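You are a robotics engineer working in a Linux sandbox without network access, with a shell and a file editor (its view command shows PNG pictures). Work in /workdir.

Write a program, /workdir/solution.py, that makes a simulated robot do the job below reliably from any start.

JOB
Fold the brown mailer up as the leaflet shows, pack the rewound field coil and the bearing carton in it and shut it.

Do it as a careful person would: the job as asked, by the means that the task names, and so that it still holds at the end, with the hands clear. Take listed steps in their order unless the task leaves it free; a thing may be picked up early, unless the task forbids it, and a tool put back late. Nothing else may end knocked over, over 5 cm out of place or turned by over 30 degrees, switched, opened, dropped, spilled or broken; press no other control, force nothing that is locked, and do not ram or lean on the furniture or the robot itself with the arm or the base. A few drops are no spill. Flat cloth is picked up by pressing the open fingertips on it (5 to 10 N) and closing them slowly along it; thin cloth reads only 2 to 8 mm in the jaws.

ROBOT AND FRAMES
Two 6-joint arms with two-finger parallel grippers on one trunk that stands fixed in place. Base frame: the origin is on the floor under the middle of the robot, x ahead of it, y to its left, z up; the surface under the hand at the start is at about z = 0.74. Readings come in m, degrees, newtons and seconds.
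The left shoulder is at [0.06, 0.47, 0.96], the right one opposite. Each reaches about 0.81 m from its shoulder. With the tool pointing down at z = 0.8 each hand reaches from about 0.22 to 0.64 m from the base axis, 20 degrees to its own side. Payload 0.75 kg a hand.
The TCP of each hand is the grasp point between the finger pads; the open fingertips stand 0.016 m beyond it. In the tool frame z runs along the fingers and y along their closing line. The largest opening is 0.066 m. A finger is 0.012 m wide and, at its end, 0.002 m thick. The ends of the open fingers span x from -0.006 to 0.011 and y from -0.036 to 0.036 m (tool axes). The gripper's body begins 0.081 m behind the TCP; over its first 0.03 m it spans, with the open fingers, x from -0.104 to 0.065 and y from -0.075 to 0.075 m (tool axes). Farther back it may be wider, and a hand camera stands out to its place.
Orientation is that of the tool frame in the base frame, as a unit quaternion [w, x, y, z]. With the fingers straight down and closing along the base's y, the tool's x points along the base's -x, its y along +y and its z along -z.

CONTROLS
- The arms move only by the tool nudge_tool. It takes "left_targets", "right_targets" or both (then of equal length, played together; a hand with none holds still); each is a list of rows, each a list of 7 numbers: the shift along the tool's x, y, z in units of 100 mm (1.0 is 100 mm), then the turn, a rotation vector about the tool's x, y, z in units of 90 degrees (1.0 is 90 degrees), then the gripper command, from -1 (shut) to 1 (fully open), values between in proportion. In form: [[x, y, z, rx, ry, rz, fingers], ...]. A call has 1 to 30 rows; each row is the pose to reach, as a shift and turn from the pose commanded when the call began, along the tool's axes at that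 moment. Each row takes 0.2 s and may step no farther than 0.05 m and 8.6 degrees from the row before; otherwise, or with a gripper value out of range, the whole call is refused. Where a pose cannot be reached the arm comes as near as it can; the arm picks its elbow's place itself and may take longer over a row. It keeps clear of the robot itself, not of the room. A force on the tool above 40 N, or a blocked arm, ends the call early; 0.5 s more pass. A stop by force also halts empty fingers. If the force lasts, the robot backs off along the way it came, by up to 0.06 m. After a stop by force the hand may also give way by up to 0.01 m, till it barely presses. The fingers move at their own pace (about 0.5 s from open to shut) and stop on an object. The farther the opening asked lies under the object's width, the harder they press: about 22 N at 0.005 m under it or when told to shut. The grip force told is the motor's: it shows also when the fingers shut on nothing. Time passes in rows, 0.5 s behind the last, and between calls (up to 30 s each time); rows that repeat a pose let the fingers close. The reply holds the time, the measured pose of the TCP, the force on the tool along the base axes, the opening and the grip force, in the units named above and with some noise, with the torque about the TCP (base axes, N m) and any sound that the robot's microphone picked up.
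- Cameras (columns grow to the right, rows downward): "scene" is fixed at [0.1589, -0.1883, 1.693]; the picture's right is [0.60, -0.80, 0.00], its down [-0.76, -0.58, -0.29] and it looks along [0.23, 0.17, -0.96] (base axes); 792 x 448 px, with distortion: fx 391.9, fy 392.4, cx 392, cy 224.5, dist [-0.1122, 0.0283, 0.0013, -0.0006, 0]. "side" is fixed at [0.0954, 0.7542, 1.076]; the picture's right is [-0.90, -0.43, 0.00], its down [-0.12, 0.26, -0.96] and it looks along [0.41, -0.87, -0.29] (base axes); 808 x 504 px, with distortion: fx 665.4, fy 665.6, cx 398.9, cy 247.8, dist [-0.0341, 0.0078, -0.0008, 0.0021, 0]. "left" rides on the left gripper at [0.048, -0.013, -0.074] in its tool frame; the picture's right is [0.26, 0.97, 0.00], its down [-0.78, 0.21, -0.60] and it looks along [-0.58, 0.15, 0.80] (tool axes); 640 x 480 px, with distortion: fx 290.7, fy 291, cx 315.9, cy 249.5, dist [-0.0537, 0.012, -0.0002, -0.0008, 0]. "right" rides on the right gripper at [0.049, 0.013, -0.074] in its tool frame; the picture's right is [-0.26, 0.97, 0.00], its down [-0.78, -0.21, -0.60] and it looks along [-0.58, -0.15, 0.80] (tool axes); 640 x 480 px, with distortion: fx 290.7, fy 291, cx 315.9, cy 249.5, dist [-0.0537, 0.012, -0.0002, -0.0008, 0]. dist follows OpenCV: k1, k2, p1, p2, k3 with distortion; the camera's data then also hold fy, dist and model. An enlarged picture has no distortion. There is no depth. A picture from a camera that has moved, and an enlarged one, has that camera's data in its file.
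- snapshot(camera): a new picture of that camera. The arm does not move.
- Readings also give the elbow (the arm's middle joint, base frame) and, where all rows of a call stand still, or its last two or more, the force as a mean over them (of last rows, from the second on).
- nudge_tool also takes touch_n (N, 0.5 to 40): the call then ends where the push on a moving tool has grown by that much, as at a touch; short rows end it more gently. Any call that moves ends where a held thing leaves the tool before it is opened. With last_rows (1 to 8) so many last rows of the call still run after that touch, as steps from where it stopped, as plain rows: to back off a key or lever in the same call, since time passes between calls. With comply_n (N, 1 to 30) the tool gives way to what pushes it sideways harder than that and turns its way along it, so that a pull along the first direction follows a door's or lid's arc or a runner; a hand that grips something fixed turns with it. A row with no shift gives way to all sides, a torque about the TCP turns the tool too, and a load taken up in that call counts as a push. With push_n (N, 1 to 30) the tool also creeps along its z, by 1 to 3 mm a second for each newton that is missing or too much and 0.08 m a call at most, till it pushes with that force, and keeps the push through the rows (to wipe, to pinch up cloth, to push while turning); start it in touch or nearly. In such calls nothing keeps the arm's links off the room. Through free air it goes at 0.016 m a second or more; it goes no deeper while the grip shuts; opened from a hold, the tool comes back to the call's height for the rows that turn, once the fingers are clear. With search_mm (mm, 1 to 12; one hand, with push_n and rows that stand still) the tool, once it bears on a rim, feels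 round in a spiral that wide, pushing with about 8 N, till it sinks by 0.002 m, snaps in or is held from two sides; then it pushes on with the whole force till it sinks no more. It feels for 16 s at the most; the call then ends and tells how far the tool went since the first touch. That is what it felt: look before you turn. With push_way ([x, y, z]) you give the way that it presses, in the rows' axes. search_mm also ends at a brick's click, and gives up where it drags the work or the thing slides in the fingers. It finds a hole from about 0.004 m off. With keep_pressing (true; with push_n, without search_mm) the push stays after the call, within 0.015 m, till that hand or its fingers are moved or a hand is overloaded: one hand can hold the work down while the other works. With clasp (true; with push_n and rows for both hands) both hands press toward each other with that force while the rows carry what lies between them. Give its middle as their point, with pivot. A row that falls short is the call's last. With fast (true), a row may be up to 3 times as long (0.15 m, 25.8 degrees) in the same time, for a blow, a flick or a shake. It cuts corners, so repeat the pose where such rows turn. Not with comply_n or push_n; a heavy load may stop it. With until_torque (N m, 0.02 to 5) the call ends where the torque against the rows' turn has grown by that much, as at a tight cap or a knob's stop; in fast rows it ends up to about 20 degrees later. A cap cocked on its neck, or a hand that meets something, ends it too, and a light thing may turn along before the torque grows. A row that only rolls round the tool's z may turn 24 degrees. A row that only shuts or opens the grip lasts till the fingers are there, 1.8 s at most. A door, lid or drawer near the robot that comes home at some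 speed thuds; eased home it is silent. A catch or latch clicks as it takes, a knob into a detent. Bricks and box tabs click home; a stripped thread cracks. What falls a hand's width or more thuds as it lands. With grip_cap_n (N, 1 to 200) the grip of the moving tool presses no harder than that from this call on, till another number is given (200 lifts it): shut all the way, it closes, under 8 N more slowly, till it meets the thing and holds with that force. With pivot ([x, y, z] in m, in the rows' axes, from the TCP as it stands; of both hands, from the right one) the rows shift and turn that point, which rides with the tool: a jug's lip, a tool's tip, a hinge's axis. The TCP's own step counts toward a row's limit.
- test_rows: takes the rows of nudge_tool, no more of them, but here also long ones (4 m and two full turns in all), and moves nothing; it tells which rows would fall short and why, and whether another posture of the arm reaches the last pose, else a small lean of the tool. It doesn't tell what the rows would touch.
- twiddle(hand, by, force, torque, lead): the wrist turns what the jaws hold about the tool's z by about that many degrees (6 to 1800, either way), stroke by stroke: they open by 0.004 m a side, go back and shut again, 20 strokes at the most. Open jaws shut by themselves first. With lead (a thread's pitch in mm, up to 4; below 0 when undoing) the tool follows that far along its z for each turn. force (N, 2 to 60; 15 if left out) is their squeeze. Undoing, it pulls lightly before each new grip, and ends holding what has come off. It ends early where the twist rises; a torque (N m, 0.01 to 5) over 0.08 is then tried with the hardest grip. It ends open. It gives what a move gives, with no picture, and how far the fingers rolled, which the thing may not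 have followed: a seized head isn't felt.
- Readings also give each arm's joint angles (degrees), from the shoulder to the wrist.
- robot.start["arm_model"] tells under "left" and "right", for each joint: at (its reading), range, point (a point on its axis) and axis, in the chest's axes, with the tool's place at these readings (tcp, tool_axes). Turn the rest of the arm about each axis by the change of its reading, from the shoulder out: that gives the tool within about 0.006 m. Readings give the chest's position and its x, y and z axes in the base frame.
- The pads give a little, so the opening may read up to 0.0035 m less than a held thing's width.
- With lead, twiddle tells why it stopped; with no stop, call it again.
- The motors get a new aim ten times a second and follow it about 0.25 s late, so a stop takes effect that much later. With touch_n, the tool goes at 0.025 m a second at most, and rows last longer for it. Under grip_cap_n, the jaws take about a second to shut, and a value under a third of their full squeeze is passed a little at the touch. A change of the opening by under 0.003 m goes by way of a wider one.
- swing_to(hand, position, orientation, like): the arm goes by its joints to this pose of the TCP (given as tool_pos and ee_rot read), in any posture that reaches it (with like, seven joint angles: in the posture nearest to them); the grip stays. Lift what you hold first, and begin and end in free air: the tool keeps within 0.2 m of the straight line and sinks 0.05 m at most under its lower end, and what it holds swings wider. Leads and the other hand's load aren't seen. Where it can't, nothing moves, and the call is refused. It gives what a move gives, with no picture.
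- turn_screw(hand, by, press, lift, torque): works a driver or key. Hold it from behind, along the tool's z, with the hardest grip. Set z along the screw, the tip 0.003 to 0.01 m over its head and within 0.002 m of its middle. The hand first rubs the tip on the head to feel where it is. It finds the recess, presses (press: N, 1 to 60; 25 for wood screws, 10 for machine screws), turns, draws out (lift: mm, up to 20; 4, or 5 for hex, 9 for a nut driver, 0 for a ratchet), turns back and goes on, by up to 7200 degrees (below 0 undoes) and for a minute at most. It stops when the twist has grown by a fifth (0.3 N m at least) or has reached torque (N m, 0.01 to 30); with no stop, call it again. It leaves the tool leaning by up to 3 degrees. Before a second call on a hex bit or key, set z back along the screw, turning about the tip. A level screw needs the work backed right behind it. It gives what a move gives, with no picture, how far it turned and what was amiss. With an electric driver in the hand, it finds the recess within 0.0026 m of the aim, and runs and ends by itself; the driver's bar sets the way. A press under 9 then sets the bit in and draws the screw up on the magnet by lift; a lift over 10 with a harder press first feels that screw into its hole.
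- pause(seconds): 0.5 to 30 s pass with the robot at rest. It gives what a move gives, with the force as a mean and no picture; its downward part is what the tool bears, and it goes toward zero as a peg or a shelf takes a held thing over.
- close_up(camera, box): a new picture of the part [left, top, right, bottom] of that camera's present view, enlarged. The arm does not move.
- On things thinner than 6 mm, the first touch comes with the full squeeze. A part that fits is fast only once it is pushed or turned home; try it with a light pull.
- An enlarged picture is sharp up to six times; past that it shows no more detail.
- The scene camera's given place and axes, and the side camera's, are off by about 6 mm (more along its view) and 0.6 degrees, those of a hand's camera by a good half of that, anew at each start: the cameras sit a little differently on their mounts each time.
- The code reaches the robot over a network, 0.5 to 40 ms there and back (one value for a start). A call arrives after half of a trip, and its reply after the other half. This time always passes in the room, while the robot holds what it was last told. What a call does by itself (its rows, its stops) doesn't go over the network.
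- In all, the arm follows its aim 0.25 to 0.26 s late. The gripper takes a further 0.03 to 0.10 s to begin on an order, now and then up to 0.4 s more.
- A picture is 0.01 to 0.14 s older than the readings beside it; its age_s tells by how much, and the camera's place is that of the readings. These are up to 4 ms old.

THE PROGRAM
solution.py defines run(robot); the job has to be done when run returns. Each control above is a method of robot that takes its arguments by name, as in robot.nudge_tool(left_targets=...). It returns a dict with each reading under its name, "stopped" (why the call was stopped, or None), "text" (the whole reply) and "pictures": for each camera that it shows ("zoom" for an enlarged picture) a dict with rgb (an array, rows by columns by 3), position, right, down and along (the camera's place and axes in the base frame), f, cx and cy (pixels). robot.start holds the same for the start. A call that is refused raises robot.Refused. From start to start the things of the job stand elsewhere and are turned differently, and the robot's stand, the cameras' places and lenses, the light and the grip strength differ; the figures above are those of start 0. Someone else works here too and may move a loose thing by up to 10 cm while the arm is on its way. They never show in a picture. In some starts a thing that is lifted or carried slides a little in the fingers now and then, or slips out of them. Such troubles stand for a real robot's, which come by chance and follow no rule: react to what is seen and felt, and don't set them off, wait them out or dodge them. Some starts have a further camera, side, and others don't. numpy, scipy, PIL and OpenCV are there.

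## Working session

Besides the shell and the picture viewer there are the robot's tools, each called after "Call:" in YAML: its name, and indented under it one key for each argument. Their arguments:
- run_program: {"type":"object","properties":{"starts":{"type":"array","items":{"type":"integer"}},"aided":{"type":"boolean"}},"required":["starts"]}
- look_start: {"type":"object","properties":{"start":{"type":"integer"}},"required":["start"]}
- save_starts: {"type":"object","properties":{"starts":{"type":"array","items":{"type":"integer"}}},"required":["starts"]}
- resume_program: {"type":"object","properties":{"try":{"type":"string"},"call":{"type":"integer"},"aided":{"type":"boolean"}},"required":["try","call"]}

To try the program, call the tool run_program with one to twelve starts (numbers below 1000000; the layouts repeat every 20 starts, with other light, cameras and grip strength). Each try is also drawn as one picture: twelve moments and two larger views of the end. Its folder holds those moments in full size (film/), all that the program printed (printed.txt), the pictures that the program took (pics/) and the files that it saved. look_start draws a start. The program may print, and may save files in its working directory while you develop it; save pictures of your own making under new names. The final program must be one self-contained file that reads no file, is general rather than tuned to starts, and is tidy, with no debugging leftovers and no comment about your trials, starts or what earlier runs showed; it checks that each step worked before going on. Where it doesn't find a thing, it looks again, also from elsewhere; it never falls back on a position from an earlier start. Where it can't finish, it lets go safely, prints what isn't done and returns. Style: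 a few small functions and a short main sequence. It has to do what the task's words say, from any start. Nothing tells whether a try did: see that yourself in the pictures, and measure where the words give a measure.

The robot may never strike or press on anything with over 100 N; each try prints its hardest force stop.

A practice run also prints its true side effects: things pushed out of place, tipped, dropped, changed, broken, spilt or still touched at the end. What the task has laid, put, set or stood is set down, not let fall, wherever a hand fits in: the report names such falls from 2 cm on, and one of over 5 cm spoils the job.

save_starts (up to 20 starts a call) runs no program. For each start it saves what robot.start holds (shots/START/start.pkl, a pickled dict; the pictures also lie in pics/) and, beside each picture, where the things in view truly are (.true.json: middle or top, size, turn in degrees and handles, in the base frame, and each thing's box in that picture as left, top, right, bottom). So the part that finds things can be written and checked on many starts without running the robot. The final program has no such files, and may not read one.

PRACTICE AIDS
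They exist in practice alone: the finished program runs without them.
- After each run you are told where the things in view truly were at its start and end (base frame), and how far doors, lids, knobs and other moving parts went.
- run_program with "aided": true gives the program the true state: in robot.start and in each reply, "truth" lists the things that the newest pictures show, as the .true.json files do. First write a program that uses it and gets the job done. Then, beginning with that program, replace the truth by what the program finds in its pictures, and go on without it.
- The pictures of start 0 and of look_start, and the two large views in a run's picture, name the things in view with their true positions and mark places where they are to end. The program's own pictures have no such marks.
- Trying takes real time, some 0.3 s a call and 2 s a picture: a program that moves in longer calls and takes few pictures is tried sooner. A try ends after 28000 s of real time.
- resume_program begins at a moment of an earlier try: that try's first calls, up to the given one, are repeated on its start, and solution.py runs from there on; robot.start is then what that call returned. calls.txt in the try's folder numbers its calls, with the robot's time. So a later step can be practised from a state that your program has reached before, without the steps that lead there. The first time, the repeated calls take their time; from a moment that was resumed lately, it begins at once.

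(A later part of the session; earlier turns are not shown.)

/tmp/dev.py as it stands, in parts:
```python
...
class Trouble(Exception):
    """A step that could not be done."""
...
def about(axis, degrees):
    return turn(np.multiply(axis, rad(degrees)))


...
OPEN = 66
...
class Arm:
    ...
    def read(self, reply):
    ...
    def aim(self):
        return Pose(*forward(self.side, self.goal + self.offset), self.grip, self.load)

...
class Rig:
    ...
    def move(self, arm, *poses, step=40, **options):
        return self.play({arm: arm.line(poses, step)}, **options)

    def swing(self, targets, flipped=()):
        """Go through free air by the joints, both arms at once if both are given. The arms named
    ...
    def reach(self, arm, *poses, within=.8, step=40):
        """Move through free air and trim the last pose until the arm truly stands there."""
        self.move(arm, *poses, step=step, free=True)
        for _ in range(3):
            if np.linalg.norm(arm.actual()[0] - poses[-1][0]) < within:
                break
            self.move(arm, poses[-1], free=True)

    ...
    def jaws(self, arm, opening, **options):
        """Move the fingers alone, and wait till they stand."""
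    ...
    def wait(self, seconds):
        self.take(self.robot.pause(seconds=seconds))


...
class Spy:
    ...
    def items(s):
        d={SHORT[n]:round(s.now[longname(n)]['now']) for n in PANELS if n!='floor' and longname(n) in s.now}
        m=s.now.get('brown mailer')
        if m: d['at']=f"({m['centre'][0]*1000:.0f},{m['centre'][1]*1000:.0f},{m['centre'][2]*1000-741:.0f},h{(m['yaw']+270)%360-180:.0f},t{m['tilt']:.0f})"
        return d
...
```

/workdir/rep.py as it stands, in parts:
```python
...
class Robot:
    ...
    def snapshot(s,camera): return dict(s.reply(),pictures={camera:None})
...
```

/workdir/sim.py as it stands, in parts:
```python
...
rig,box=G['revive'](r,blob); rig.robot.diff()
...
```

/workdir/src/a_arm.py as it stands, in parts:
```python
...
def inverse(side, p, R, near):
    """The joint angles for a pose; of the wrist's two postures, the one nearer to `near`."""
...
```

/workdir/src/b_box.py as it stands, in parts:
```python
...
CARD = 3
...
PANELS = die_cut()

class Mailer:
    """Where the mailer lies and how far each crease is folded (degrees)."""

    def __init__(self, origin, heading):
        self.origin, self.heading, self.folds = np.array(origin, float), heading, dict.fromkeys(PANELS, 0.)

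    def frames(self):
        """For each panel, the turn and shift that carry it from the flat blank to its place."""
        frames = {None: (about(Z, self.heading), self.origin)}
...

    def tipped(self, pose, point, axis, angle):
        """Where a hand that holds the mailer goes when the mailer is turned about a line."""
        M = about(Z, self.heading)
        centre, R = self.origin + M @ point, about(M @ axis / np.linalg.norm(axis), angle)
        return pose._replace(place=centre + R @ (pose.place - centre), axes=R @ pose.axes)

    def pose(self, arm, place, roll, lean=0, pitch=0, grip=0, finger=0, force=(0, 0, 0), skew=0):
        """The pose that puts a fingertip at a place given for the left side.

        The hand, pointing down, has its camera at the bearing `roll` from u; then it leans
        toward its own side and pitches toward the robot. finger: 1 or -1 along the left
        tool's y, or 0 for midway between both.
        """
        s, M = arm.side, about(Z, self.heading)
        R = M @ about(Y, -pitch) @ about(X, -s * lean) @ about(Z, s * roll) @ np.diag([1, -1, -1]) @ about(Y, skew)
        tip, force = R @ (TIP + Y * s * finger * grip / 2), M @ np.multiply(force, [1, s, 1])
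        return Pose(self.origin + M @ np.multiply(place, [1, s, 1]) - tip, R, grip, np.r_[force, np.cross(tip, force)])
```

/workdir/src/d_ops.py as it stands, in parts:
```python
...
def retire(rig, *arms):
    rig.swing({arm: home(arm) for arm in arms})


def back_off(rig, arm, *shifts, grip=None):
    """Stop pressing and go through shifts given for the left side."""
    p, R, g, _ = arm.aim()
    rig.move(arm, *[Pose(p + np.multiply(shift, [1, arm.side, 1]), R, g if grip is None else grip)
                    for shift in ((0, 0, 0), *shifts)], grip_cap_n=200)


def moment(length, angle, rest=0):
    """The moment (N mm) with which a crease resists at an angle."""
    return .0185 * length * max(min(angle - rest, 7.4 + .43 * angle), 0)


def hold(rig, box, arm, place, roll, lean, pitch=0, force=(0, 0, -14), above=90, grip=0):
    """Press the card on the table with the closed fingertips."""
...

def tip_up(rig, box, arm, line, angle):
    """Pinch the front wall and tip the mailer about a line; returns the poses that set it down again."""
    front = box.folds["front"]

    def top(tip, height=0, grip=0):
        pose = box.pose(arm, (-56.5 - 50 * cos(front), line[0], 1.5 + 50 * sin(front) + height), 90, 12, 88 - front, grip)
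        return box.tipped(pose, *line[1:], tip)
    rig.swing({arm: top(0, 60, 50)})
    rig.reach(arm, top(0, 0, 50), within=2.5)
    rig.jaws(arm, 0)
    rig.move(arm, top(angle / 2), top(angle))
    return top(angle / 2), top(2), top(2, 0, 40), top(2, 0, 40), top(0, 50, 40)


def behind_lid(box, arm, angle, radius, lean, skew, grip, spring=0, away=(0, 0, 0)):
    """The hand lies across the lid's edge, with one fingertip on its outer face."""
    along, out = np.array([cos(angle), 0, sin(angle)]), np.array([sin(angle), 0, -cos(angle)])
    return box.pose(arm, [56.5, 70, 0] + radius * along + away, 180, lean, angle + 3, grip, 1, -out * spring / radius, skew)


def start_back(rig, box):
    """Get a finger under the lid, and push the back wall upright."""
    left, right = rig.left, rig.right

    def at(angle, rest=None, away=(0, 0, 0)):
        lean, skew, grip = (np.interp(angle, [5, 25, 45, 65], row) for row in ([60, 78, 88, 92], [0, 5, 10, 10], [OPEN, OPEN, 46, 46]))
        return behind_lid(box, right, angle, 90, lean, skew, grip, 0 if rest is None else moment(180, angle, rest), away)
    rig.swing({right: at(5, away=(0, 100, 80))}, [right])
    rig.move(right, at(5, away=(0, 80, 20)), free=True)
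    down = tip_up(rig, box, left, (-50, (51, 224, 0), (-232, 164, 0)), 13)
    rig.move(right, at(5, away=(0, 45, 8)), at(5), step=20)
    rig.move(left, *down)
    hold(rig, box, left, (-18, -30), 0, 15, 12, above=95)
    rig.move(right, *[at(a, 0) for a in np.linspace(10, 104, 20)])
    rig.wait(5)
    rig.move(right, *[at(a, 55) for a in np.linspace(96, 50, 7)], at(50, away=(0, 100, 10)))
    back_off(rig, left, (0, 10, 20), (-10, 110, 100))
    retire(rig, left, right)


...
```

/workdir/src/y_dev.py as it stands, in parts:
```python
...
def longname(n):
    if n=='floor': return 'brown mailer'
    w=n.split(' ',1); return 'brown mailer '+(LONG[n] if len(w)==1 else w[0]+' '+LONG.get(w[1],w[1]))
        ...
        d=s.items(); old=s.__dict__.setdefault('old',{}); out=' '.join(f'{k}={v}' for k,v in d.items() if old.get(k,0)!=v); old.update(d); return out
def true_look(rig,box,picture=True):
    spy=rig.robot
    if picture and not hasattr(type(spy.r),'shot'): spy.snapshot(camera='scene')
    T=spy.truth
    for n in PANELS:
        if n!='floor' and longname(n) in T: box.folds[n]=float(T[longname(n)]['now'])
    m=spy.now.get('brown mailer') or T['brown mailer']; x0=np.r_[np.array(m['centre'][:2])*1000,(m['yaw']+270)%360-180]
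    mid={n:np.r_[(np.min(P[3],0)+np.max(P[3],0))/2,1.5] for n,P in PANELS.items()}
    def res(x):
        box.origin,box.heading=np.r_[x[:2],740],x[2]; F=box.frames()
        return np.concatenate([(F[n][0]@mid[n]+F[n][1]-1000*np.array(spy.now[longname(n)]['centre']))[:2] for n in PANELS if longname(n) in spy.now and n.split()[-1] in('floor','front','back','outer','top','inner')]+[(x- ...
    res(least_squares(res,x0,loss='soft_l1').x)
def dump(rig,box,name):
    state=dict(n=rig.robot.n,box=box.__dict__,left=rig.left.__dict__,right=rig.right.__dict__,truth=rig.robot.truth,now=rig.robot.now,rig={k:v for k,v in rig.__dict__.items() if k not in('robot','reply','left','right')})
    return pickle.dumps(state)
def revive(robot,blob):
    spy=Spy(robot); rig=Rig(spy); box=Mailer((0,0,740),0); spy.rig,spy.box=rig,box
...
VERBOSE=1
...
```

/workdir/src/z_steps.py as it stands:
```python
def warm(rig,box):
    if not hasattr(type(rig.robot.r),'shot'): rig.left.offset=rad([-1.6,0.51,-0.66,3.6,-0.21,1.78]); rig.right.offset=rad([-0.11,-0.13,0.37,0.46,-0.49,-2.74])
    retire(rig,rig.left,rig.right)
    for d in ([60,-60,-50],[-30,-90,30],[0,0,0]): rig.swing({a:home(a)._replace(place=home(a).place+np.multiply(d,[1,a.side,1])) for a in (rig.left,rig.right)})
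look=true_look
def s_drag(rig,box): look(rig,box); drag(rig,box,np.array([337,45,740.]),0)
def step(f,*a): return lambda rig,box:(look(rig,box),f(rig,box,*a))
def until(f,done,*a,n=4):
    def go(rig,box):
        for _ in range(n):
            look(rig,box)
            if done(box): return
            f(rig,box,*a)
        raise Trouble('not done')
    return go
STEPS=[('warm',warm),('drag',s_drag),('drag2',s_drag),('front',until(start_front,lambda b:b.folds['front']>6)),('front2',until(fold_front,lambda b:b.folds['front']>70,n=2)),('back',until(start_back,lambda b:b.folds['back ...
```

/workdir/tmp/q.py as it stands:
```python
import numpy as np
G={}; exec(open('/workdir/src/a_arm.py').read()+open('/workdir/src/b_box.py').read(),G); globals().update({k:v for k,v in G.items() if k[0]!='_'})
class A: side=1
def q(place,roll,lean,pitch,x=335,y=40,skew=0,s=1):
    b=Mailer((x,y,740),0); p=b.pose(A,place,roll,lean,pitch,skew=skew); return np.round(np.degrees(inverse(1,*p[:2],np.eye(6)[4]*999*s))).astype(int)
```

Call:
resume_program:
  try: "028_start0"
  call: 55
  aided: true

```text
start 0: the program ran to its end; ended at 191 s after 40 calls; force stops 0; side effects: none; picture: runs/029_start0/film.png
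truly, at the start (base frame, m): brown mailer middle [0.349, 0.038, 0.741], turned -70.0 degrees; rewound field coil middle [0.471, -0.202, 0.748], turned -18.0 degrees; brown mailer inside top [0.353, 0.039, 0.743], turned -70.0 degrees; bearing carton middle [0.356, -0.248, 0.748], turned -115.0 degrees; brown mailer right inner wall middle [0.417, -0.144, 0.741], turned to 0.0 degrees (shut 90.0, open 0.0); brown mailer right wall top middle [0.405, -0.112, 0.741], turned to 0.0 degrees (shut 90.0, open 0.0); brown mailer right front ear middle [0.308, -0.1, 0.741], turned to -0.0 degrees (shut 90.0, open 0.0); brown mailer right outer wall middle [0.393, -0.08, 0.741], turned to -0.0 degrees (shut 90.0, open 0.0); brown mailer left outer wall middle [0.306, 0.155, 0.741], turned to -0.0 degrees (shut 90.0, open 0.0); brown mailer left back ear middle [0.391, 0.176, 0.741], turned to 0.0 degrees (shut 90.0, open 0.0); brown mailer left wall top middle [0.294, 0.188, 0.741], turned to 0.0 degrees (shut 90.0, open 0.0); brown mailer back wall middle [0.432, 0.068, 0.741], turned to -0.0 degrees (shut 90.0, open 0.0); brown mailer left front ear middle [0.228, 0.115, 0.741], turned to -0.0 degrees (shut 90.0, open 0.0); brown mailer front wall middle [0.267, 0.007, 0.741], turned to 0.0 degrees (shut 90.0, open 0.0); brown mailer left inner wall middle [0.282, 0.22, 0.741], turned to 0.0 degrees (shut 90.0, open 0.0); brown mailer right back ear middle [0.47, -0.04, 0.741], turned to 0.0 degrees (shut 90.0, open 0.0)
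truly, at the end (base frame, m): brown mailer middle [0.335, 0.04, 0.742], turned -90.0 degrees; rewound field coil middle [0.471, -0.202, 0.748], turned -18.0 degrees; brown mailer inside top [0.339, 0.04, 0.743], turned -90.0 degrees; bearing carton middle [0.356, -0.248, 0.748], turned -115.0 degrees; brown mailer left lid wing middle [0.41, 0.145, 0.858], turned to 1.2 degrees (shut 90.0, open 0.0); yellow pilot lamp middle [0.37, 0.351, 0.763], turned -90.0 degrees; red link plug middle [0.31, 0.349, 0.762], turned -90.0 degrees; brown mailer left inner wall middle [0.335, 0.234, 0.742], turned to 0.5 degrees (shut 90.0, open 0.0); brown mailer left wall top middle [0.335, 0.2, 0.742], turned to -0.5 degrees (shut 90.0, open 0.0); brown mailer right inner wall middle [0.334, -0.154, 0.742], turned to -0.0 degrees (shut 90.0, open 0.0); brown mailer right lid wing middle [0.41, -0.066, 0.858], turned to 1.7 degrees (shut 90.0, open 0.0); brown mailer left back ear middle [0.397, 0.154, 0.771], turned to -1.3 degrees (shut 90.0, open 0.0); red pilot lamp middle [0.37, 0.395, 0.763], turned -90.0 degrees; blue link plug middle [0.31, 0.395, 0.762], turned -90.0 degrees; brown mailer left outer wall middle [0.335, 0.165, 0.742], turned to 0.0 degrees (shut 90.0, open 0.0); brown mailer left front ear middle [0.268, 0.154, 0.77], turned to -14.2 degrees (shut 90.0, open 0.0)
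truly, parts that move: brown mailer right inner wall turns from 90 (shut) to 0 (open) degrees: 0 at the start, 0 to 0 on the way, -0 at the end; brown mailer right wall top turns from 90 (shut) to 0 (open) degrees: 0 at the start, 0 to 0.5 on the way, 0.4 at the end; brown mailer right front ear turns from 90 (shut) to 0 (open) degrees: -0 at the start, -29.9 to -0 on the way, -14.2 at the end; brown mailer right outer wall turns from 90 (shut) to 0 (open) degrees: -0 at the start, -0 to 0.5 on the way, 0 at the end; brown mailer left outer wall turns from 90 (shut) to 0 (open) degrees: -0 at the start, -0 to 1.5 on the way, 0 at the end; brown mailer left back ear turns from 90 (shut) to 0 (open) degrees: 0 at the start, -6 to 0.3 on the way, -1.3 at the end; brown mailer left wall top turns from 90 (shut) to 0 (open) degrees: 0 at the start, -0.6 to 1.1 on the way, -0.5 at the end; brown mailer back wall turns from 90 (shut) to 0 (open) degrees: -0 at the start, -0.1 to 138.7 on the way, 138.7 at the end
,108.9) e(-2.7,-2.9,-2.6) op49.8 | F=88
61 t104 L3 tip(-60,-53,52.5) e(-2.1,-3.2,1.0) op49.8 | 
62 t105 L2 tip(-61,-50,51.0) e(-2.0,-0.1,-0.5) op49.8 | 
63 t106 L2 tip(-60,-49,51.0) e(-1.3,1.3,-0.5) op2.5 | at=(350,40,1,h3,t0)
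64 t107 L2 tip(-60,-48,50.9) e(-1.4,1.5,-0.5) op2.5 | 
65 t108 L2 tip(-45,-33,114.2) e(2.6,1.2,-0.4) op2.5 | at=(357,46,49,h4,t13)
66 t110 R5 tip(140,-53,34.4) e(-1.7,0.5,-1.6) op65.9 | F=89 lw=2 at=(356,46,49,h4,t13)
67 t112 L6 tip(-58,-47,96.8) e(0.4,3.3,-4.6) op39.8 | F=88 B=1 lw=1 rw=2 at=(353,42,12,h5,t5)
68 t115 L14 tip(-18,-28,97.5) e(0.5,1.5,-1.7) op0.4 | lo=2 at=(354,42,12,h5,t5)
69 t116 L4 tip(-19,-29,14.1) e(-0.5,0.8,2.8) op0.4 | F=87 at=(354,43,10,h6,t5)
70 t117 L3 tip(-18,-28,6.5) e(0.3,1.8,2.3) op0.4 | F=86 B=5 L=1 lo=1 rw=8 at=(355,43,5,h6,t4)
71 t118 L1 tip(-18,-28,5.6) e(0.3,2.1,1.3) op0.4 | F=84 B=7 L=2 rw=11 at=(355,43,2,h6,t2)
72 t123 R20 tip(12,-73,76.8) e(-0.3,-2.6,-3.7) op47.7 | F=82 B=108 L=0 lo=0 rw=2 at=(353,43,0,h5,t0)
73 t128 | 
74 t132 R17 tip(97,-171,87.8) e(1.0,-1.2,-5.0) op46.6 | B=56 L=1
75 t134 L6 tip(-23,80,106.2) e(-0.7,0.1,1.9) op0.4 | lt=1
76 t140 L28 tip(12,233,145.5) e(1.2,0.2,0.8) op66.1 R28 tip(-15,-272,143.7) e(-0.5,-0.4,-1.0) op65.6 | li=1
== back 77 lfe=-14 lw=1 lt=1 li=1 at=(353,43,0,h5,t0)
79 t146 L27 tip(-0,180,93.2) e(-0.4,-0.3,-1.5) op66.1 | 
80 t148 L4 tip(-1,181,11.0) e(-0.5,0.6,-0.7) op66.1 | 
81 t149 L3 tip(-0,181,5.4) e(-0.1,1.2,0.7) op66.1 | lt=0 li=0 at=(353,43,1,h5,t0)
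82 t150 L1 tip(-0,182,5.3) e(-0.3,1.6,0.6) op66.1 | at=(352,43,1,h5,t0)
83 t156 R30 tip(99,-175,116.0) e(9.8,7.9,3.3) op45.6 | 
84 t157 R2 tip(88,-183,112.1) e(-0.2,0.0,-0.8) op45.6 | 
85 t159 R6 tip(86,-72,63.1) e(-0.2,1.6,-0.9) op45.6 | 
86 t161 R6 tip(49,-76,65.3) e(-2.3,-1.7,-5.0) op46.1 | B=76
87 t162 R5 tip(16,-78,57.6) e(-7.7,-0.8,-4.5) op46.1 | B=97 lo=1 lt=-1 li=1 at=(343,41,2,h2,t1)
88 t164 R5 tip(-9,-83,38.4) e(-11.1,-1.6,-5.7) op46.0 | B=120 lo=0 at=(335,40,1,h0,t0)
89 t165 R5 tip(-14,-87,22.9) e(-4.0,-2.2,2.4) op45.6 | B=138 lbe=-3 rbe=-10 at=(335,40,0,h0,t0)
90 t178 | B=139 lbe=-6 rbe=-11 at=(335,40,1,h0,t0)
91 t182 R17 tip(50,-177,83.0) e(1.2,-1.8,-2.0) op45.3 | lbe=-1 rbe=-1
92 t183 L4 tip(-1,181,94.2) e(-1.3,1.4,-0.5) op65.9 | lt=0 li=0
93 t190 L30 tip(7,219,131.8) e(-1.6,1.9,-0.4) op65.9 R30 tip(-27,-274,145.5) e(0.4,-0.4,0.8) op65.3 | 
94 t191 L6 tip(15,231,144.4) e(-1.8,2.2,-0.3) op65.9 R6 tip(-27,-274,145.5) e(0.3,-0.4,0.8) op65.3 | 
== back2 95 lfe=-14 lbe=-1 lw=1 rw=2 at=(335,40,1,h0,t0)
```

```bash
cd /workdir && python3 - <<'E'
s=open('src/b_box.py').read()
a=s.index('class Mailer'); b=s.index('    def tipped')
s=s[:a]+'''def unfold(folds, R=np.eye(3), p=np.zeros(3)):
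    """For each panel, the turn and shift that carry it from the flat blank to its place."""
    frames = {None: (R, p)}
    for name, (parent, point, axis, _) in PANELS.items():
        R, p = frames[parent]
        folded = R @ about(axis, folds[name])
        frames[name] = folded, p + (R - folded) @ np.r_[point, CARD / 2]
    return frames


class Mailer:
    """Where the mailer lies and how far each crease is folded (degrees)."""

    def __init__(self, origin, heading):
        self.origin, self.heading, self.folds = np.array(origin, float), heading, dict.fromkeys(PANELS, 0.)

    def frames(self):
        return unfold(self.folds, about(Z, self.heading), self.origin)

    def fold(self, arm, part):
        return self.folds[part if part in PANELS else f"{arm.name} {part}"]

    def spot(self, arm, point, folds):
        """Where a point of the flat blank comes under these folds, and which way the card faces there.

        The point lies on the last panel named, and is given for the left side."""
        names = [part if part in PANELS else "left " + part for part in folds]
        present = {name: self.folds[name.replace("left", arm.name)] for name in PANELS}
        R, p = unfold(present | dict(zip(names, folds.values())))[names[-1]]
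        return R @ point + p, R[:, 2]

'''+s[b:]
s=s.replace("force=(0, 0, 0), skew=0):","force=(0, 0, 0), skew=0, yaw=0):").replace("R = M @ about(Y, -pitch)","R = M @ about(Z, s * yaw) @ about(Y, -pitch)")
open('src/b_box.py','w').write(s)
s=open('src/d_ops.py').read()
a=s.index('def tip_up'); b=s.index('def behind_lid')
s=s[:a]+'''def pinch_front(rig, box, arm, v, roll, lean):
    """Take the front wall by its top; returns the hand's pose."""
    place, _ = box.spot(arm, (-106, v, 1.5), {"front": box.folds["front"]})
    above, there = (box.pose(arm, place + height * Z, roll, lean, 88 - box.folds["front"], 50) for height in (55, 0))
    rig.swing({arm: above})
    rig.reach(arm, there, within=2.5)
    rig.jaws(arm, 0)
    if arm.opening < 1.5:
        raise Trouble("the fingers missed the front wall")
    return there._replace(grip=0)


def let_go(rig, arm):
    back_off(rig, arm)
    rig.jaws(arm, 40)
    back_off(rig, arm, (0, 0, 50))


'''+s[b:]
s=s.replace('''    down = tip_up(rig, box, left, (-50, (51, 224, 0), (-232, 164, 0)), 13)
''','''    held = pinch_front(rig, box, left, -50, 90, 12)
    rig.move(left, *[box.tipped(held, (51, 224, 0), (-232, 164, 0), a) for a in (6, 13)])
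''').replace("    rig.move(left, *down)\n","    rig.move(left, *[box.tipped(held, (51, 224, 0), (-232, 164, 0), a) for a in (6, 2)])\n    let_go(rig, left)\n")
s+='''

def fold_ears(rig, box, arm, holder):
    """Sweep one side's ears far inward, so that they spring back in line with the floor's edge."""
    hold(rig, box, holder, (-15, 25), 0, 15, 12, above=95)
    for wall, way in ("back", 1), ("front", -1):
        start = box.fold(arm, wall + " ear")

        def at(angle, rest=None, away=(0, 0, 0)):
            place, inward = box.spot(arm, (way * 80, 131, -3), {wall + " ear": angle})
            force = 0 if rest is None else moment(58, angle, rest) / 41
            return box.pose(arm, place + away, 90, 45, force=force * inward, yaw=way * np.interp(angle, [0, 120], [0, 20]))
        if start < 78:
            rig.swing({arm: at(start - 18, away=(0, 45, 70))})
            rig.move(arm, at(start - 18, away=(0, 35, 10)), at(start - 16), free=True)
            for part in np.array_split(np.linspace(start, 148, 20), 3):
                rig.move(arm, *[at(a, start) for a in part])
            rig.wait(10)
            rig.move(arm, *[at(a, 88) for a in np.linspace(140, 72, 7)], at(72, away=(0, 55, 40)))
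    back_off(rig, holder, (0, 10, 20), (-10, 110, 100))
    retire(rig, arm, holder)


def fold_side(rig, box, arm, holder):
    """Raise an outer wall, roll its inner wall over the ears and squeeze its tabs into their slots."""
    def at(outer, bend, finger, lean, grip=OPEN, radius=48, push=True, away=(0, 0, 0)):
        place, inward = box.spot(arm, (-5, 163.1 + radius, 0), {"outer": outer, "top": bend, "inner": bend})
        force = inward * moment(108, bend) / radius * push
        return box.pose(arm, place + away, 0, lean, 8, grip, -finger, force)

    def first(outer, push=True, away=(0, 0, 0)):
        bend, lean = np.interp(outer, [0, 45, 75, 90], [0, 12, 30, 46]), np.interp(outer, [0, 90], [30, 10])
        return at(outer, bend, -1, lean, push=push, away=away + Z * np.interp(outer, [5, 40], [-7, 0]))
    held = pinch_front(rig, box, holder, 50, 270, 25)
    rig.swing({arm: first(7, False, (0, 25, 70))})
    rig.move(arm, first(7, False, (0, 25, 0)), free=True)
    rig.move(holder, box.tipped(held, (0, -226 * arm.side, 0), (arm.side, .3, 0), 6))
    rig.move(arm, first(7, False), step=12)
    rig.move(holder, held, box.pose(holder, (0, 0, 0), 0)._replace(place=held.place, axes=held.axes, load=np.r_[0, 0, -12, 0, 0, 0]), rest=True)
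    for part in np.array_split(np.linspace(10, 90, 21), 3):
        rig.move(arm, *[first(a) for a in part])
    rig.move(arm, *[first(a, False) for a in np.linspace(84, 40, 7)], first(40, False, (0, 15, 40)), at(40, 14, 1, 20, push=False, away=(0, 15, 40)),
             at(40, 14, 1, 20, push=False, away=(0, 10, 0)))
    rig.move(arm, *[at(a, b, 1, lean) for a, b, lean in np.linspace((50, 22, 18), (90, 46, 5), 8)])
    for part in np.array_split(np.linspace(50, 90, 12), 4):
        poses = []
        for bend in part:
            pose = at(90, bend, 1, 0, 1)
            width = 95 - box.spot(arm, (0, 211, 0), {"outer": 90, "top": bend, "inner": bend})[0][1]
            pose = at(90, bend, 1, np.interp(bend, [50, 70], [3, -4]), min(OPEN, width + np.interp(bend, [50, 60, 80, 90], [15, 1, 0, -3])))
            poses.append(pose._replace(load=np.r_[about(Z, box.heading) @ [0, -3 * arm.side, -2], 0, 0, 0]))
        rig.move(arm, *poses)
    rig.jaws(arm, 0)
    back_off(rig, arm)
    rig.jaws(arm, 30)
    back_off(rig, arm, (0, 0, 80))
    let_go(rig, holder)
    retire(rig, arm, holder)
'''
s=s.replace("grip, -finger, force)","grip, finger, force)")
open('src/d_ops.py','w').write(s)
s=open('src/z_steps.py').read()
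s+='''
def sided(f,side): return lambda rig,box:(look(rig,box),f(rig,box,*(rig.left,rig.right)[::side]))
STEPS+=[('earsL',sided(fold_ears,1)),('earsR',sided(fold_ears,-1)),('sideL',sided(fold_side,1)),('sideR',sided(fold_side,-1))]
'''
open('src/z_steps.py','w').write(s)
E
cd tmp && python3 -c "
from q import *
b=Mailer((0,0,0),0)
for f in (1,-1): p=b.pose(A,(0,0,0),0,0,0,66,f); print(f,p.place)
"; cd ..; python3 sim.py earsL earsR "set={'front':86,'back':83,'front ear':-14}" y=40 film=4 "views=((120,35),)" span=.5 | tail -44| cut -c1-400
```

```text
1 [-2.5 33.  15.3]
-1 [ -2.5 -33.   15.3]
5 t11 R14 tip(-16,-24,100.2) e(-0.9,1.0,0.9) op-1.0 | 
6 t12 R4 tip(-15,-25,11.8) e(0.1,0.4,0.5) op-1.0 | 
7 t13 R3 tip(-16,-26,4.1) e(-0.7,-1.3,-0.1) op-1.1 | at=(340,32,0,h-4,t0)
8 t14 R1 tip(-16,-26,4.1) e(-0.7,-1.3,-0.1) op-1.1 | 
9 t16 L8 tip(76,172,92.4) e(-0.3,-0.5,-0.1) op-1.0 | 
10 t17 L4 tip(75,127,23.0) e(-0.6,-1.4,0.3) op-1.0 | B=83 L=-1 lbe=1
11 t19 L7 tip(33,121,28.3) e(-0.2,-0.5,-0.1) op-1.1 | B=88 L=0 lbe=47
12 t21 L7 tip(22,89,30.5) e(2.7,2.2,0.2) op-1.1 | B=85 lbe=100
13 t23 L6 tip(44,64,30.8) e(9.5,6.6,2.5) op-1.1 | B=71 L=-5 lbe=147 lw=18
14 t33 | lbe=148 at=(340,31,0,h-4,t0)
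15 t35 L9 tip(22,162,69.7) e(0.1,0.1,-0.2) op-1.0 | B=83 L=-1 lbe=87 lw=3
16 t36 L4 tip(-84,168,92.9) e(0.0,0.3,-0.2) op-1.0 | 
17 t38 L4 tip(-83,124,23.0) e(-0.1,0.3,-0.2) op-1.0 | F=87 lfe=-10
18 t40 L7 tip(-38,125,26.2) e(-0.9,-0.6,-0.3) op-1.1 | F=91 lfe=37
19 t42 L7 tip(-20,90,26.6) e(-3.0,0.1,-1.2) op-1.1 | F=90 B=80 lfe=98 lw=2
20 t43 L6 tip(-34,60,25.3) e(-1.7,2.7,-1.4) op-1.0 | F=87 B=81 lfe=149 lw=3
21 t53 | F=85 lfe=150 at=(341,30,0,h-4,t0)
22 t56 L9 tip(-21,162,67.5) e(0.1,0.0,-0.1) op-1.0 | lfe=88
23 t57 R6 tip(-17,-135,104.2) e(0.1,0.0,-0.1) op-1.0 | B=82 at=(341,30,1,h-4,t0)
24 t61 L15 tip(-8,241,144.7) e(0.0,0.1,0.0) op66.0 R15 tip(29,-263,144.5) e(-0.3,0.1,-0.2) op66.0 | 
== earsL 53s q4>24 F=85 B=82 L=-1 lfe=88 lbe=87 lw=3 rfe=-14 at=(341,30,1,h-4,t0) 
    floor / R-f1 14.3; floor / R-f-1 3.0; L back ear / L-f-1 1.5; L back ear / L-f1 2.2; L wing / L-rail 2.8; L front ear / L-f1 1.9; L front ear / L-f-1 4.0; front r / R-f-1 0.4
25 t64 L15 tip(-15,25,99.3) e(-0.5,-0.4,0.1) op-1.0 | 
26 t66 L4 tip(-15,25,11.3) e(-0.2,-0.1,-0.0) op-1.0 | at=(341,30,0,h-4,t0)
27 t67 L3 tip(-16,26,4.1) e(-1.1,1.3,-0.1) op-1.1 | 
28 t67 L1 tip(-16,26,4.1) e(-1.1,1.3,-0.1) op-1.1 | 
29 t70 R10 tip(77,-173,92.4) e(0.1,-0.1,0.0) op-1.0 | 
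30 t71 R4 tip(75,-128,22.8) e(-0.2,0.3,0.2) op-1.0 | B=83 rbe=1
31 t73 R7 tip(34,-121,28.6) e(0.3,0.0,0.0) op-1.1 | B=88 L=0 rbe=46
32 t75 R7 tip(23,-88,30.8) e(3.3,-1.8,0.2) op-1.1 | B=85 rbe=101
33 t77 R6 tip(47,-64,30.7) e(11.8,-6.0,2.3) op-1.0 | B=69 L=-6 rbe=150 rw=21
34 t87 | 
35 t89 R9 tip(23,-162,70.0) e(0.0,0.1,-0.1) op-1.0 | B=83 L=-1 rbe=88 rw=5
36 t90 R4 tip(-84,-168,92.7) e(0.4,-0.3,-0.2) op-1.0 | 
37 t92 R4 tip(-82,-123,23.0) e(0.3,-0.1,0.1) op-1.0 | F=87 rfe=-10
38 t93 R7 tip(-38,-125,26.5) e(-0.9,0.4,-0.2) op-1.1 | F=91 rfe=36
39 t95 R7 tip(-21,-90,27.1) e(-3.5,-0.0,-1.1) op-1.1 | F=90 B=80 rfe=99 rw=4
40 t97 R6 tip(-35,-59,25.8) e(-2.4,-1.5,-1.1) op-1.0 | F=86 B=81 rfe=151
41 t107 | F=84 at=(342,31,0,h-4,t0)
42 t109 R9 tip(-21,-162,67.9) e(-0.1,0.2,-0.1) op-1.0 | F=85 B=82 rfe=89
43 t111 L6 tip(-33,134,104.2) e(0.1,-0.0,-0.1) op-1.0 | at=(342,31,1,h-4,t0)
44 t115 L17 tip(-8,242,144.7) e(-0.1,0.0,-0.0) op66.0 R17 tip(28,-262,144.6) e(0.2,-0.4,-0.1) op66.0 | 
== earsR 54s q4>14 F=85 B=82 L=-1 lfe=88 lbe=87 lw=3 rfe=89 rbe=88 rw=4 at=(342,31,1,h-4,t0) 
    floor / L-f1 4.0; floor / L-f-1 16.1; R back ear / R-f1 1.5; R back ear / R-f-1 2.2; R wing / R-rail 3.2; R front ear / R-f-1 1.5; R front ear / R-f1 4.0; front l / L-f1 0.3
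```

```bash
cd /workdir && python3 - <<'E'
s=open('src/d_ops.py').read()
s=s.replace('''box.pose(arm, place + away, 90, 45, force=force * inward, yaw=way * np.interp(angle, [0, 120], [0, 20]))''','''box.pose(arm, place + away, 45 - 45 * way, np.interp(angle, [0, 90], [40 - 5 * way, 48]), force=force * inward,
                            yaw=way * np.interp(angle, [0, 120], [0, 20]))''')
open('src/d_ops.py','w').write(s)
s=open('src/z_steps.py').read()
s=s.replace("    for d in ([60,-60,-50],[-30,-90,30],[0,0,0])","    for d in ([60,-60,-50],[-30,-30,30],[0,0,0])")
open('src/z_steps.py','w').write(s)
s=open('src/y_dev.py').read()
a=s.index('def true_look'); b=s.index('def dump')
s=s[:a]+'''def true_look(rig,box,picture=True):
    spy=rig.robot; seen=dict(spy.now)
    if picture and not hasattr(type(spy.r),'shot'):
        for c in ('right','scene'): spy.snapshot(camera=c); seen.update(spy.now)
    spy.now=seen
    for n in PANELS:
        if n!='floor' and longname(n) in seen: box.folds[n]=float(seen[longname(n)]['now'])
    m=spy.truth['brown mailer']; free=[n for n in ('front','back','left outer','right outer') if longname(n) not in seen]
    x0=np.r_[np.array(m['centre'][:2])*1000,(m['yaw']+270)%360-180,[box.folds[n] for n in free]]
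    mid={n:np.r_[(np.min(P[3],0)+np.max(P[3],0))/2,1.5] for n,P in PANELS.items()}
    def res(x):
        box.origin,box.heading=np.r_[x[:2],740],x[2]; box.folds.update(zip(free,x[3:])); F=box.frames()
        return np.concatenate([(F[n][0]@mid[n]+F[n][1]-1000*np.array(seen[longname(n)]['centre']))*(1 if n.split()[-1] in('floor','front','back','outer','top','inner') else .4) for n in PANELS if longname(n) in seen]+[(x-x0)*([.3,.3,1]+[.01]*len(free))])
    res(least_squares(res,x0,loss='soft_l1').x)
    if free and VERBOSE and not hasattr(type(spy.r),'shot'): print('inferred',{n:round(box.folds[n]) for n in free})
'''+s[b:]
open('src/y_dev.py','w').write(s)
E
python3 sim.py earsL earsR "set={'front':86,'back':83,'front ear':-14}" y=40 v=0 | cut -c1-400;  python3 sim.py sideL sideL film=2 "views=((180,15),)" span=.5 rng=22,-16| cut -c1-600
```

```text
== earsL 68s q4>28 F=86 B=83 L=-1 lfe=83 lbe=87 lw=58 rfe=-14 at=(340,30,1,h-4,t0) 
    floor / R-f1 16.4; floor / R-f-1 5.2; L wing / L-rail 6.5; L back ear / L-f1 4.6; L front ear / L-f1 1.5; L front ear / L-f-1 2.1
{'floor / left-finger1': np.float64(3.615828486251875), 'floor / left-finger-1': np.float64(15.665509443599525)}
45 t121 R27 tip(-60,-50,105.9) e(0.3,-0.0,0.0) op50.0 | F=86 at=(342,31,0,h-4,t0)
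46 t122 R3 tip(-60,-50,50.9) e(0.3,-0.0,0.1) op50.0 | 
47 t123 R2 tip(-60,-50,51.0) e(0.7,0.1,0.2) op2.7 | F=87 at=(342,31,1,h-4,t0)
48 t124 R2 tip(-60,-50,51.0) e(0.6,0.2,0.2) op2.7 | 
49 t130 L30 tip(-14,199,103.6) e(-0.1,-0.1,-0.1) op66.0 | B=83 at=(341,31,1,h-4,t0)
50 t132 L7 tip(-7,206,96.5) e(-0.1,-0.1,-0.1) op66.0 | 
51 t133 L3 tip(-7,206,26.6) e(-0.1,-0.0,-0.0) op66.0 | 
52 t134 R1 tip(-59,-56,69.4) e(-0.4,-0.3,-0.6) op2.7 | F=83 B=81 lo=-2 ro=2 at=(336,28,13,h-3,t9)
53 t135 L3 tip(-4,186,25.8) e(2.9,5.2,-0.8) op66.1 | F=85 lo=2 ro=-2 at=(337,23,10,h-3,t7)
54 t136 R3 tip(-58,-57,50.5) e(2.4,-6.8,-0.2) op2.7 | F=91 B=83 L=0 lo=0 lt=3 li=3 ro=0 at=(338,25,1,h-3,t0)
55 t138 L7 tip(-5,151,90.4) e(1.6,0.3,0.8) op66.0 | F=88 B=92 L=16 lbe=86 lw=35 lt=1 li=1 rw=5 at=(341,23,1,h-5,t0)
56 t140 L7 tip(-1,87,117.7) e(5.0,6.9,-1.7) op65.7 | F=91 B=85 L=0 lw=119 at=(341,24,6,h-5,t5)
{'front / right-finger1': np.float64(16.95523828548023), 'front r / right-finger1': np.float64(9.74859751752162), 'front / right-finger-1': np.float64(21.787218172252274), 'front r / right-finger-1': np.float64(8.713393801795107), 'left inner / left-finger-1': np.float64(5.086712658746875), 'left wing / left-finger1': np.float64(1.8130113513132862)}Traceback (most recent call last):
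  File "/tmp/dev.py", line 678, in <lambda>
    def sided(f,side): return lambda rig,box:(look(rig,box),f(rig,box,*(rig.left,rig.right)[::side]))
                                                            ~^^^^^^^^^^^^^^^^^^^^^^^^^^^^^^^^^^^^^^^
  File "/tmp/dev.py", line 549, in fold_ears
    rig.swing({arm: at(start - 18, away=(0, 45, 70))})
    ~~~~~~~~~^^^^^^^^^^^^^^^^^^^^^^^^^^^^^^^^^^^^^^^^^
  File "/tmp/dev.py", line 248, in swing
    q = arm.joints(pose, np.eye(6)[4] * (-999 if arm in flipped else 999))
  File "/tmp/dev.py", line 159, in joints
    raise Trouble(f"a place is out of the {self.name} arm's reach")
Trouble: a place is out of the right arm's reach
Traceback (most recent call last):
  File "/tmp/dev.py", line 576, in fold_side
    rig.move(arm, *[first(a) for a in part])
    ~~~~~~~~^^^^^^^^^^^^^^^^^^^^^^^^^^^^^^^^
  File "/tmp/dev.py", line 241, in move
    return self.play({arm: arm.line(poses, step)}, **options)
                           ~~~~~~~~^^^^^^^^^^^^^
  File "/tmp/dev.py", line 175, in line
    q = self.joints((p0 + (p - p0) * t, R0 @ turn(w * t)), q)
  File "/tmp/dev.py", line 159, in joints
    raise Trouble(f"a place is out of the {self.name} arm's reach")
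Trouble: a place is out of the left arm's reach
```

View /workdir/tmp/a.png

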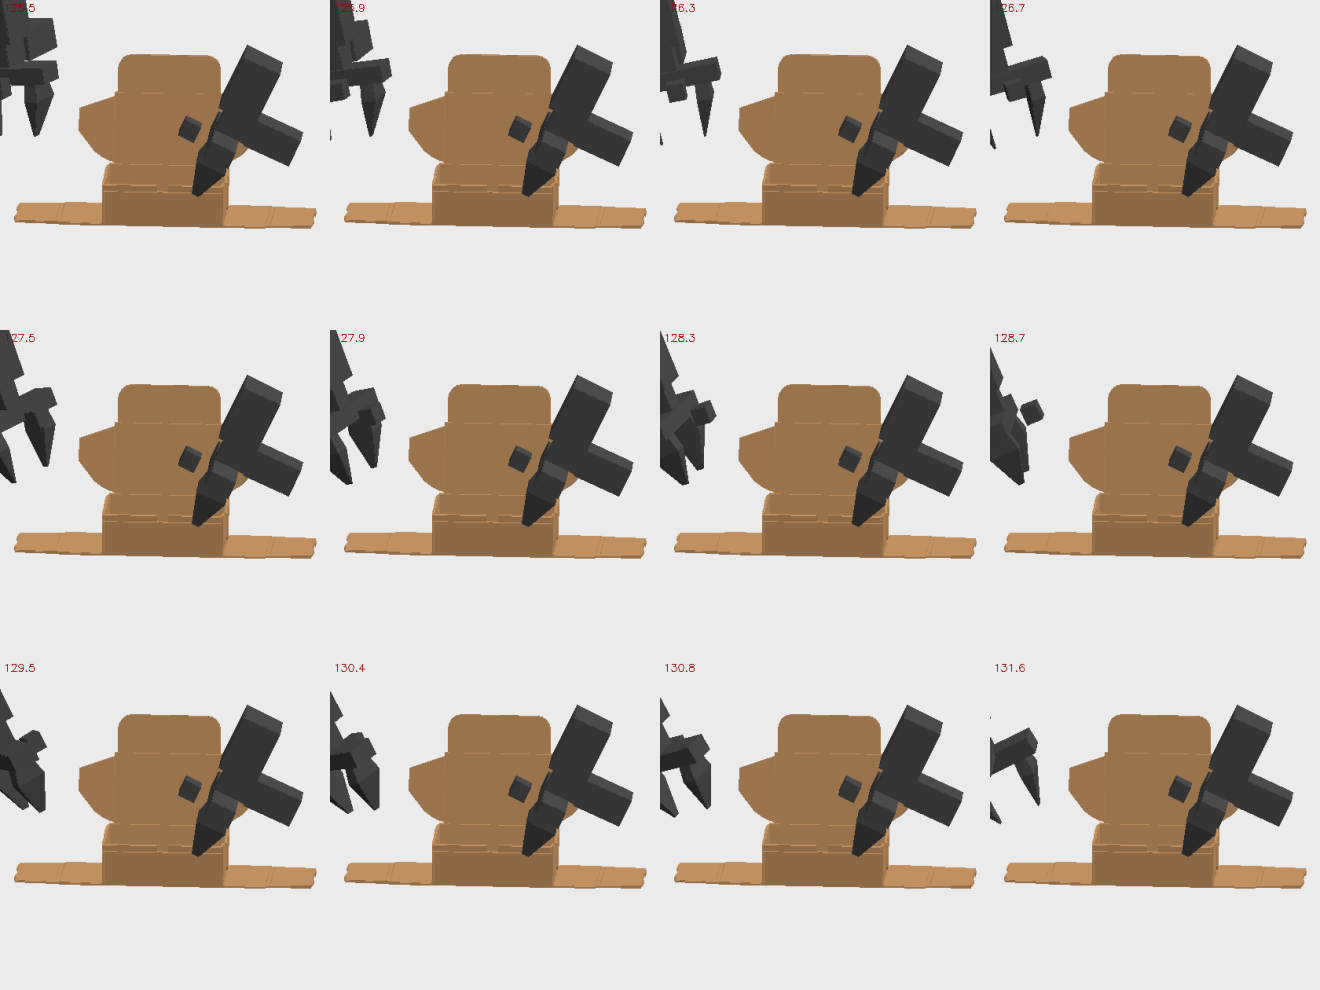

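```bash
cd /workdir && cat > tmp/q.py <<'E'
import numpy as np
G={}; exec(open('/workdir/src/a_arm.py').read()+open('/workdir/src/b_box.py').read(),G); globals().update({k:v for k,v in G.items() if k[0]!='_'})
class A: side=1
def q(place,roll,lean,pitch,x=335,y=40,skew=0,s=1,yaw=0):
    b=Mailer((x,y,740),0); p=b.pose(A,place,roll,lean,pitch,skew=skew,yaw=yaw); return np.round(np.degrees(inverse(1,*p[:2],np.eye(6)[4]*999*s))).astype(int)
def qq(*a,**k): print(a,k,'L',q(*a,**k),'R',q(*a,y=-40,**k))
E
cd tmp; python3 - <<'E'
from q import *
for P,l in (((-5,190,20),30),((-5,190,20),20),((-5,150,90),22),((-5,90,118),15),((-5,30,80),10),((-5,75,60),0),((-5,90,20),-4)):
    qq(P,0,l,8)
print()
for P,l in (((-5,190,20),30),((-5,190,20),20),((-5,90,118),15),((-5,90,20),-4)):
    qq(P,0,l,8,yaw=-15)
qq((32,58,28),90,55,0,yaw=22);qq((16,90,28),90,50,0,yaw=16)
E
```

```text
((-5, 190, 20), 0, 30, 8) {} L [ -29   20  137  -88   22 -123] R [ -41   25  127  -83   17 -141]
((-5, 190, 20), 0, 20, 8) {} L [ -35   19  134  -51   15 -165] R [-46  24 122 -31  16 165]
((-5, 150, 90), 0, 22, 8) {} L [-40   9 128 -28  26 166] R [-49  17 115 -19  27 147]
((-5, 90, 118), 0, 15, 8) {} L [-50  13 112  -6  38 135] R [-57  24  96  -2  44 126]
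((-5, 30, 80), 0, 10, 8) {} L [-57  27  98   2  42 123] R [-62  38  77   3  52 117]
((-5, 75, 60), 0, 0, 8) {} L [-56  28 101   9  48 118] R [-61  38  81   8  57 114]
((-5, 90, 20), 0, -4, 8) {} L [-56  33 102  12  46 115] R [-61  43  81  11  56 112]

((-5, 190, 20), 0, 30, 8) {'yaw': -15} L [ -25   22  132  -69   30 -126] R [ -38   27  123  -67   27 -141]
((-5, 190, 20), 0, 20, 8) {'yaw': -15} L [ -32   20  131  -48   23 -152] R [ -43   25  120  -38   23 -173]
((-5, 90, 118), 0, 15, 8) {'yaw': -15} L [-48  14 111 -13  41 157] R [-55  24  95  -9  46 147]
((-5, 90, 20), 0, -4, 8) {'yaw': -15} L [-56  31 104  12  42 130] R [-61  41  84  11  52 127]
((32, 58, 28), 90, 55, 0) {'yaw': 22} L [ -41   34  126 -143   38  165] R [ -50   39  113 -149   29  162]
((16, 90, 28), 90, 50, 0) {'yaw': 16} L [ -37   30  129 -127   35  159] R [ -47   35  117 -131   27  152]
```

```bash
cd /workdir && python3 - <<'E'
s=open('src/d_ops.py').read()
s=s.replace("45 - 45 * way, np.interp(angle, [0, 90], [40 - 5 * way, 48])","90, np.interp(angle, [0, 120], [45, 50 + 5 * way])").replace("way * np.interp(angle, [0, 120], [0, 20])","way * np.interp(angle, [0, 120], [0, 22])").replace("(way * 80, 131, -3)","(way * 83, 131, -3)")
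s=s.replace("rig.swing({arm: at(start - 18, away=(0, 45, 70))})","rig.swing({arm: at(start - 18, away=(0, 45, 70))}, [arm])")
s=s.replace("np.interp(outer, [0, 90], [30, 10])","10").replace("return box.pose(arm, place + away, 0, lean, 8, grip, finger, force)","return box.pose(arm, place + away, 0, lean, np.interp(outer, [0, 60], [0, 8]), grip, finger, force)").replace("at(40, 14, 1, 20,","at(40, 14, 1, 10,").replace("(50, 22, 18)","(50, 22, 10)")
s=s.replace("away=away + Z * np.interp(outer, [5, 40], [-7, 0]))","away=away + np.interp(outer, [5, 50], [1, 0]) * np.array([0, 9, -12]))")
open('src/d_ops.py','w').write(s)
s=open('src/z_steps.py').read()
s=s.replace("    retire(rig,rig.left,rig.right)\n","    if box.folds['back']==0 and hasattr(type(rig.robot.r),'shot'): rig.swing({rig.left:rig.left.aim()._replace(place=np.array([300,270,1040.]))})\n    retire(rig,rig.left,rig.right)\n",1)
open('src/z_steps.py','w').write(s)
E
python3 sim.py earsL earsR "set={'front':86,'back':83,'front ear':-14}" y=40 v=0 | cut -c1-400;  python3 sim.py sideL sideL film=2 "views=((180,15),)" span=.5 rng=18,-16| cut -c1-600
```

```text
== earsL 57s q4>0 F=86 B=82 L=-1 lfe=88 lbe=89 lw=-1 rfe=-14 at=(335,38,1,h0,t0) 
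    floor / R-f1 14.8; floor / R-f-1 2.6; L back ear / L-f-1 1.6; L back ear / L-f1 2.2; L front ear / L-f1 1.5; L wing / L-rail 0.8; L front ear / L-f-1 2.2
== earsR 57s q4>3 F=85 B=82 L=-1 lfe=88 lbe=89 lw=-1 rfe=88 rbe=89 rw=-1 at=(336,40,1,h0,t0) 
    floor / L-f1 4.0; floor / L-f-1 16.5; R back ear / R-f1 1.6; R back ear / R-f-1 2.2; R front ear / R-f-1 1.5; R wing / R-rail 0.5; R front ear / R-f1 2.2
46 t129 R26 tip(-60,-50,105.9) e(0.3,-0.0,0.0) op50.0 | at=(336,40,0,h0,t0)
47 t130 R3 tip(-60,-50,50.9) e(0.2,-0.0,0.0) op50.0 | 
48 t131 R2 tip(-60,-50,51.0) e(0.7,0.1,0.1) op2.7 | F=87 at=(336,40,1,h-0,t0)
49 t132 R2 tip(-60,-50,51.0) e(0.6,0.1,0.1) op2.7 | 
50 t135 L14 tip(-5,211,82.0) e(-0.0,0.0,0.0) op66.0 | B=83
51 t136 L3 tip(-5,211,12.0) e(-0.1,0.1,0.0) op66.0 | 
52 t137 R1 tip(-59,-56,69.3) e(-0.4,-0.3,-0.6) op2.7 | F=83 B=81 lo=-3 lt=-1 li=-1 ro=2 rt=-1 at=(331,37,13,h1,t9)
53 t138 L3 tip(-5,187,11.9) e(0.2,0.5,-0.0) op66.0 | F=82 B=80 L=-2 lo=0 lt=0 li=0 ro=0 at=(330,35,10,h2,t9)
54 t139 R3 tip(-60,-53,50.8) e(0.9,-3.4,0.0) op2.7 | F=91 B=82 L=0 rt=0 at=(332,37,1,h1,t0)
55 t141 L7 tip(-6,151,80.2) e(-0.2,-0.9,0.4) op66.0 | 
56 t143 L7 tip(-8,77,116.3) e(-1.8,-2.1,0.3) op66.0 | 
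57 t145 L7 tip(5,12,88.4) e(10.5,4.2,13.5) op65.0 | F=92 B=83 lw=0 rw=0 at=(336,33,1,h-2,t0)
58 t148 L13 tip(-4,208,85.9) e(0.1,0.2,0.1) op66.0 | F=91 B=82 at=(337,33,1,h-2,t0)
59 t150 L9 tip(-5,74,65.0) e(-0.4,1.1,-1.2) op66.0 | F=90 L=-1 at=(337,34,1,h-2,t0)
60 t151 L3 tip(-13,63,48.9) e(-8.3,-8.2,-0.5) op56.4 | F=89
61 t152 L3 tip(-14,66,33.9) e(-8.3,-8.3,-0.6) op42.7 | lfe=89
62 t153 L3 tip(-13,73,22.2) e(-7.5,-7.9,-0.5) op27.6 | F=88 lfe=90
63 t154 L3 tip(-10,82,16.3) e(-5.4,-6.1,-0.4) op7.1 | B=83 L=0 lfe=94 at=(337,34,1,h-3,t0)
64 t155 L2 tip(-8,86,16.3) e(-3.3,-2.2,-0.4) op2.6 | F=89 B=82 lfe=87
65 t156 L2 tip(-9,86,16.3) e(-3.6,-2.2,-0.4) op2.6 | lfe=88
66 t157 L1 tip(-8,87,16.6) e(-2.9,-1.6,-0.1) op2.6 | lfe=87 lo=-1
67 t158 L2 tip(-5,89,16.8) e(0.2,0.0,0.1) op30.0 | F=87 lo=0 at=(338,34,1,h-3,t0)
68 t159 L4 tip(-5,89,96.7) e(0.2,0.1,-0.1) op30.0 | F=86
69 t160 R1 tip(-59,-51,50.6) e(1.2,-0.7,-0.3) op2.6 | L=-1 at=(338,38,1,h-1,t0)
70 t161 R2 tip(-60,-50,50.6) e(0.5,-0.3,-0.2) op40.0 | 
71 t162 R3 tip(-60,-50,100.8) e(0.3,-0.1,-0.0) op40.0 | 
72 t168 L26 tip(14,233,144.7) e(0.0,0.1,0.0) op66.0 R26 tip(14,-273,144.7) e(-0.0,-0.1,0.0) op66.0 | 
== sideL 45s q4>24 F=86 B=82 L=-1 lfe=87 lbe=89 rfe=88 rbe=89 at=(338,38,1,h-1,t0) 
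    front / R-f1 17.4; front r / R-f1 10.5; front / R-f-1 21.4; front r / R-f-1 9.7; L inner / L-f1 0.1; L inner / L-f-1 0.4; L-f1 / R-cube 15.9; L front ear / L-f-1 21.1; L front ear / L-f1 20.0
```

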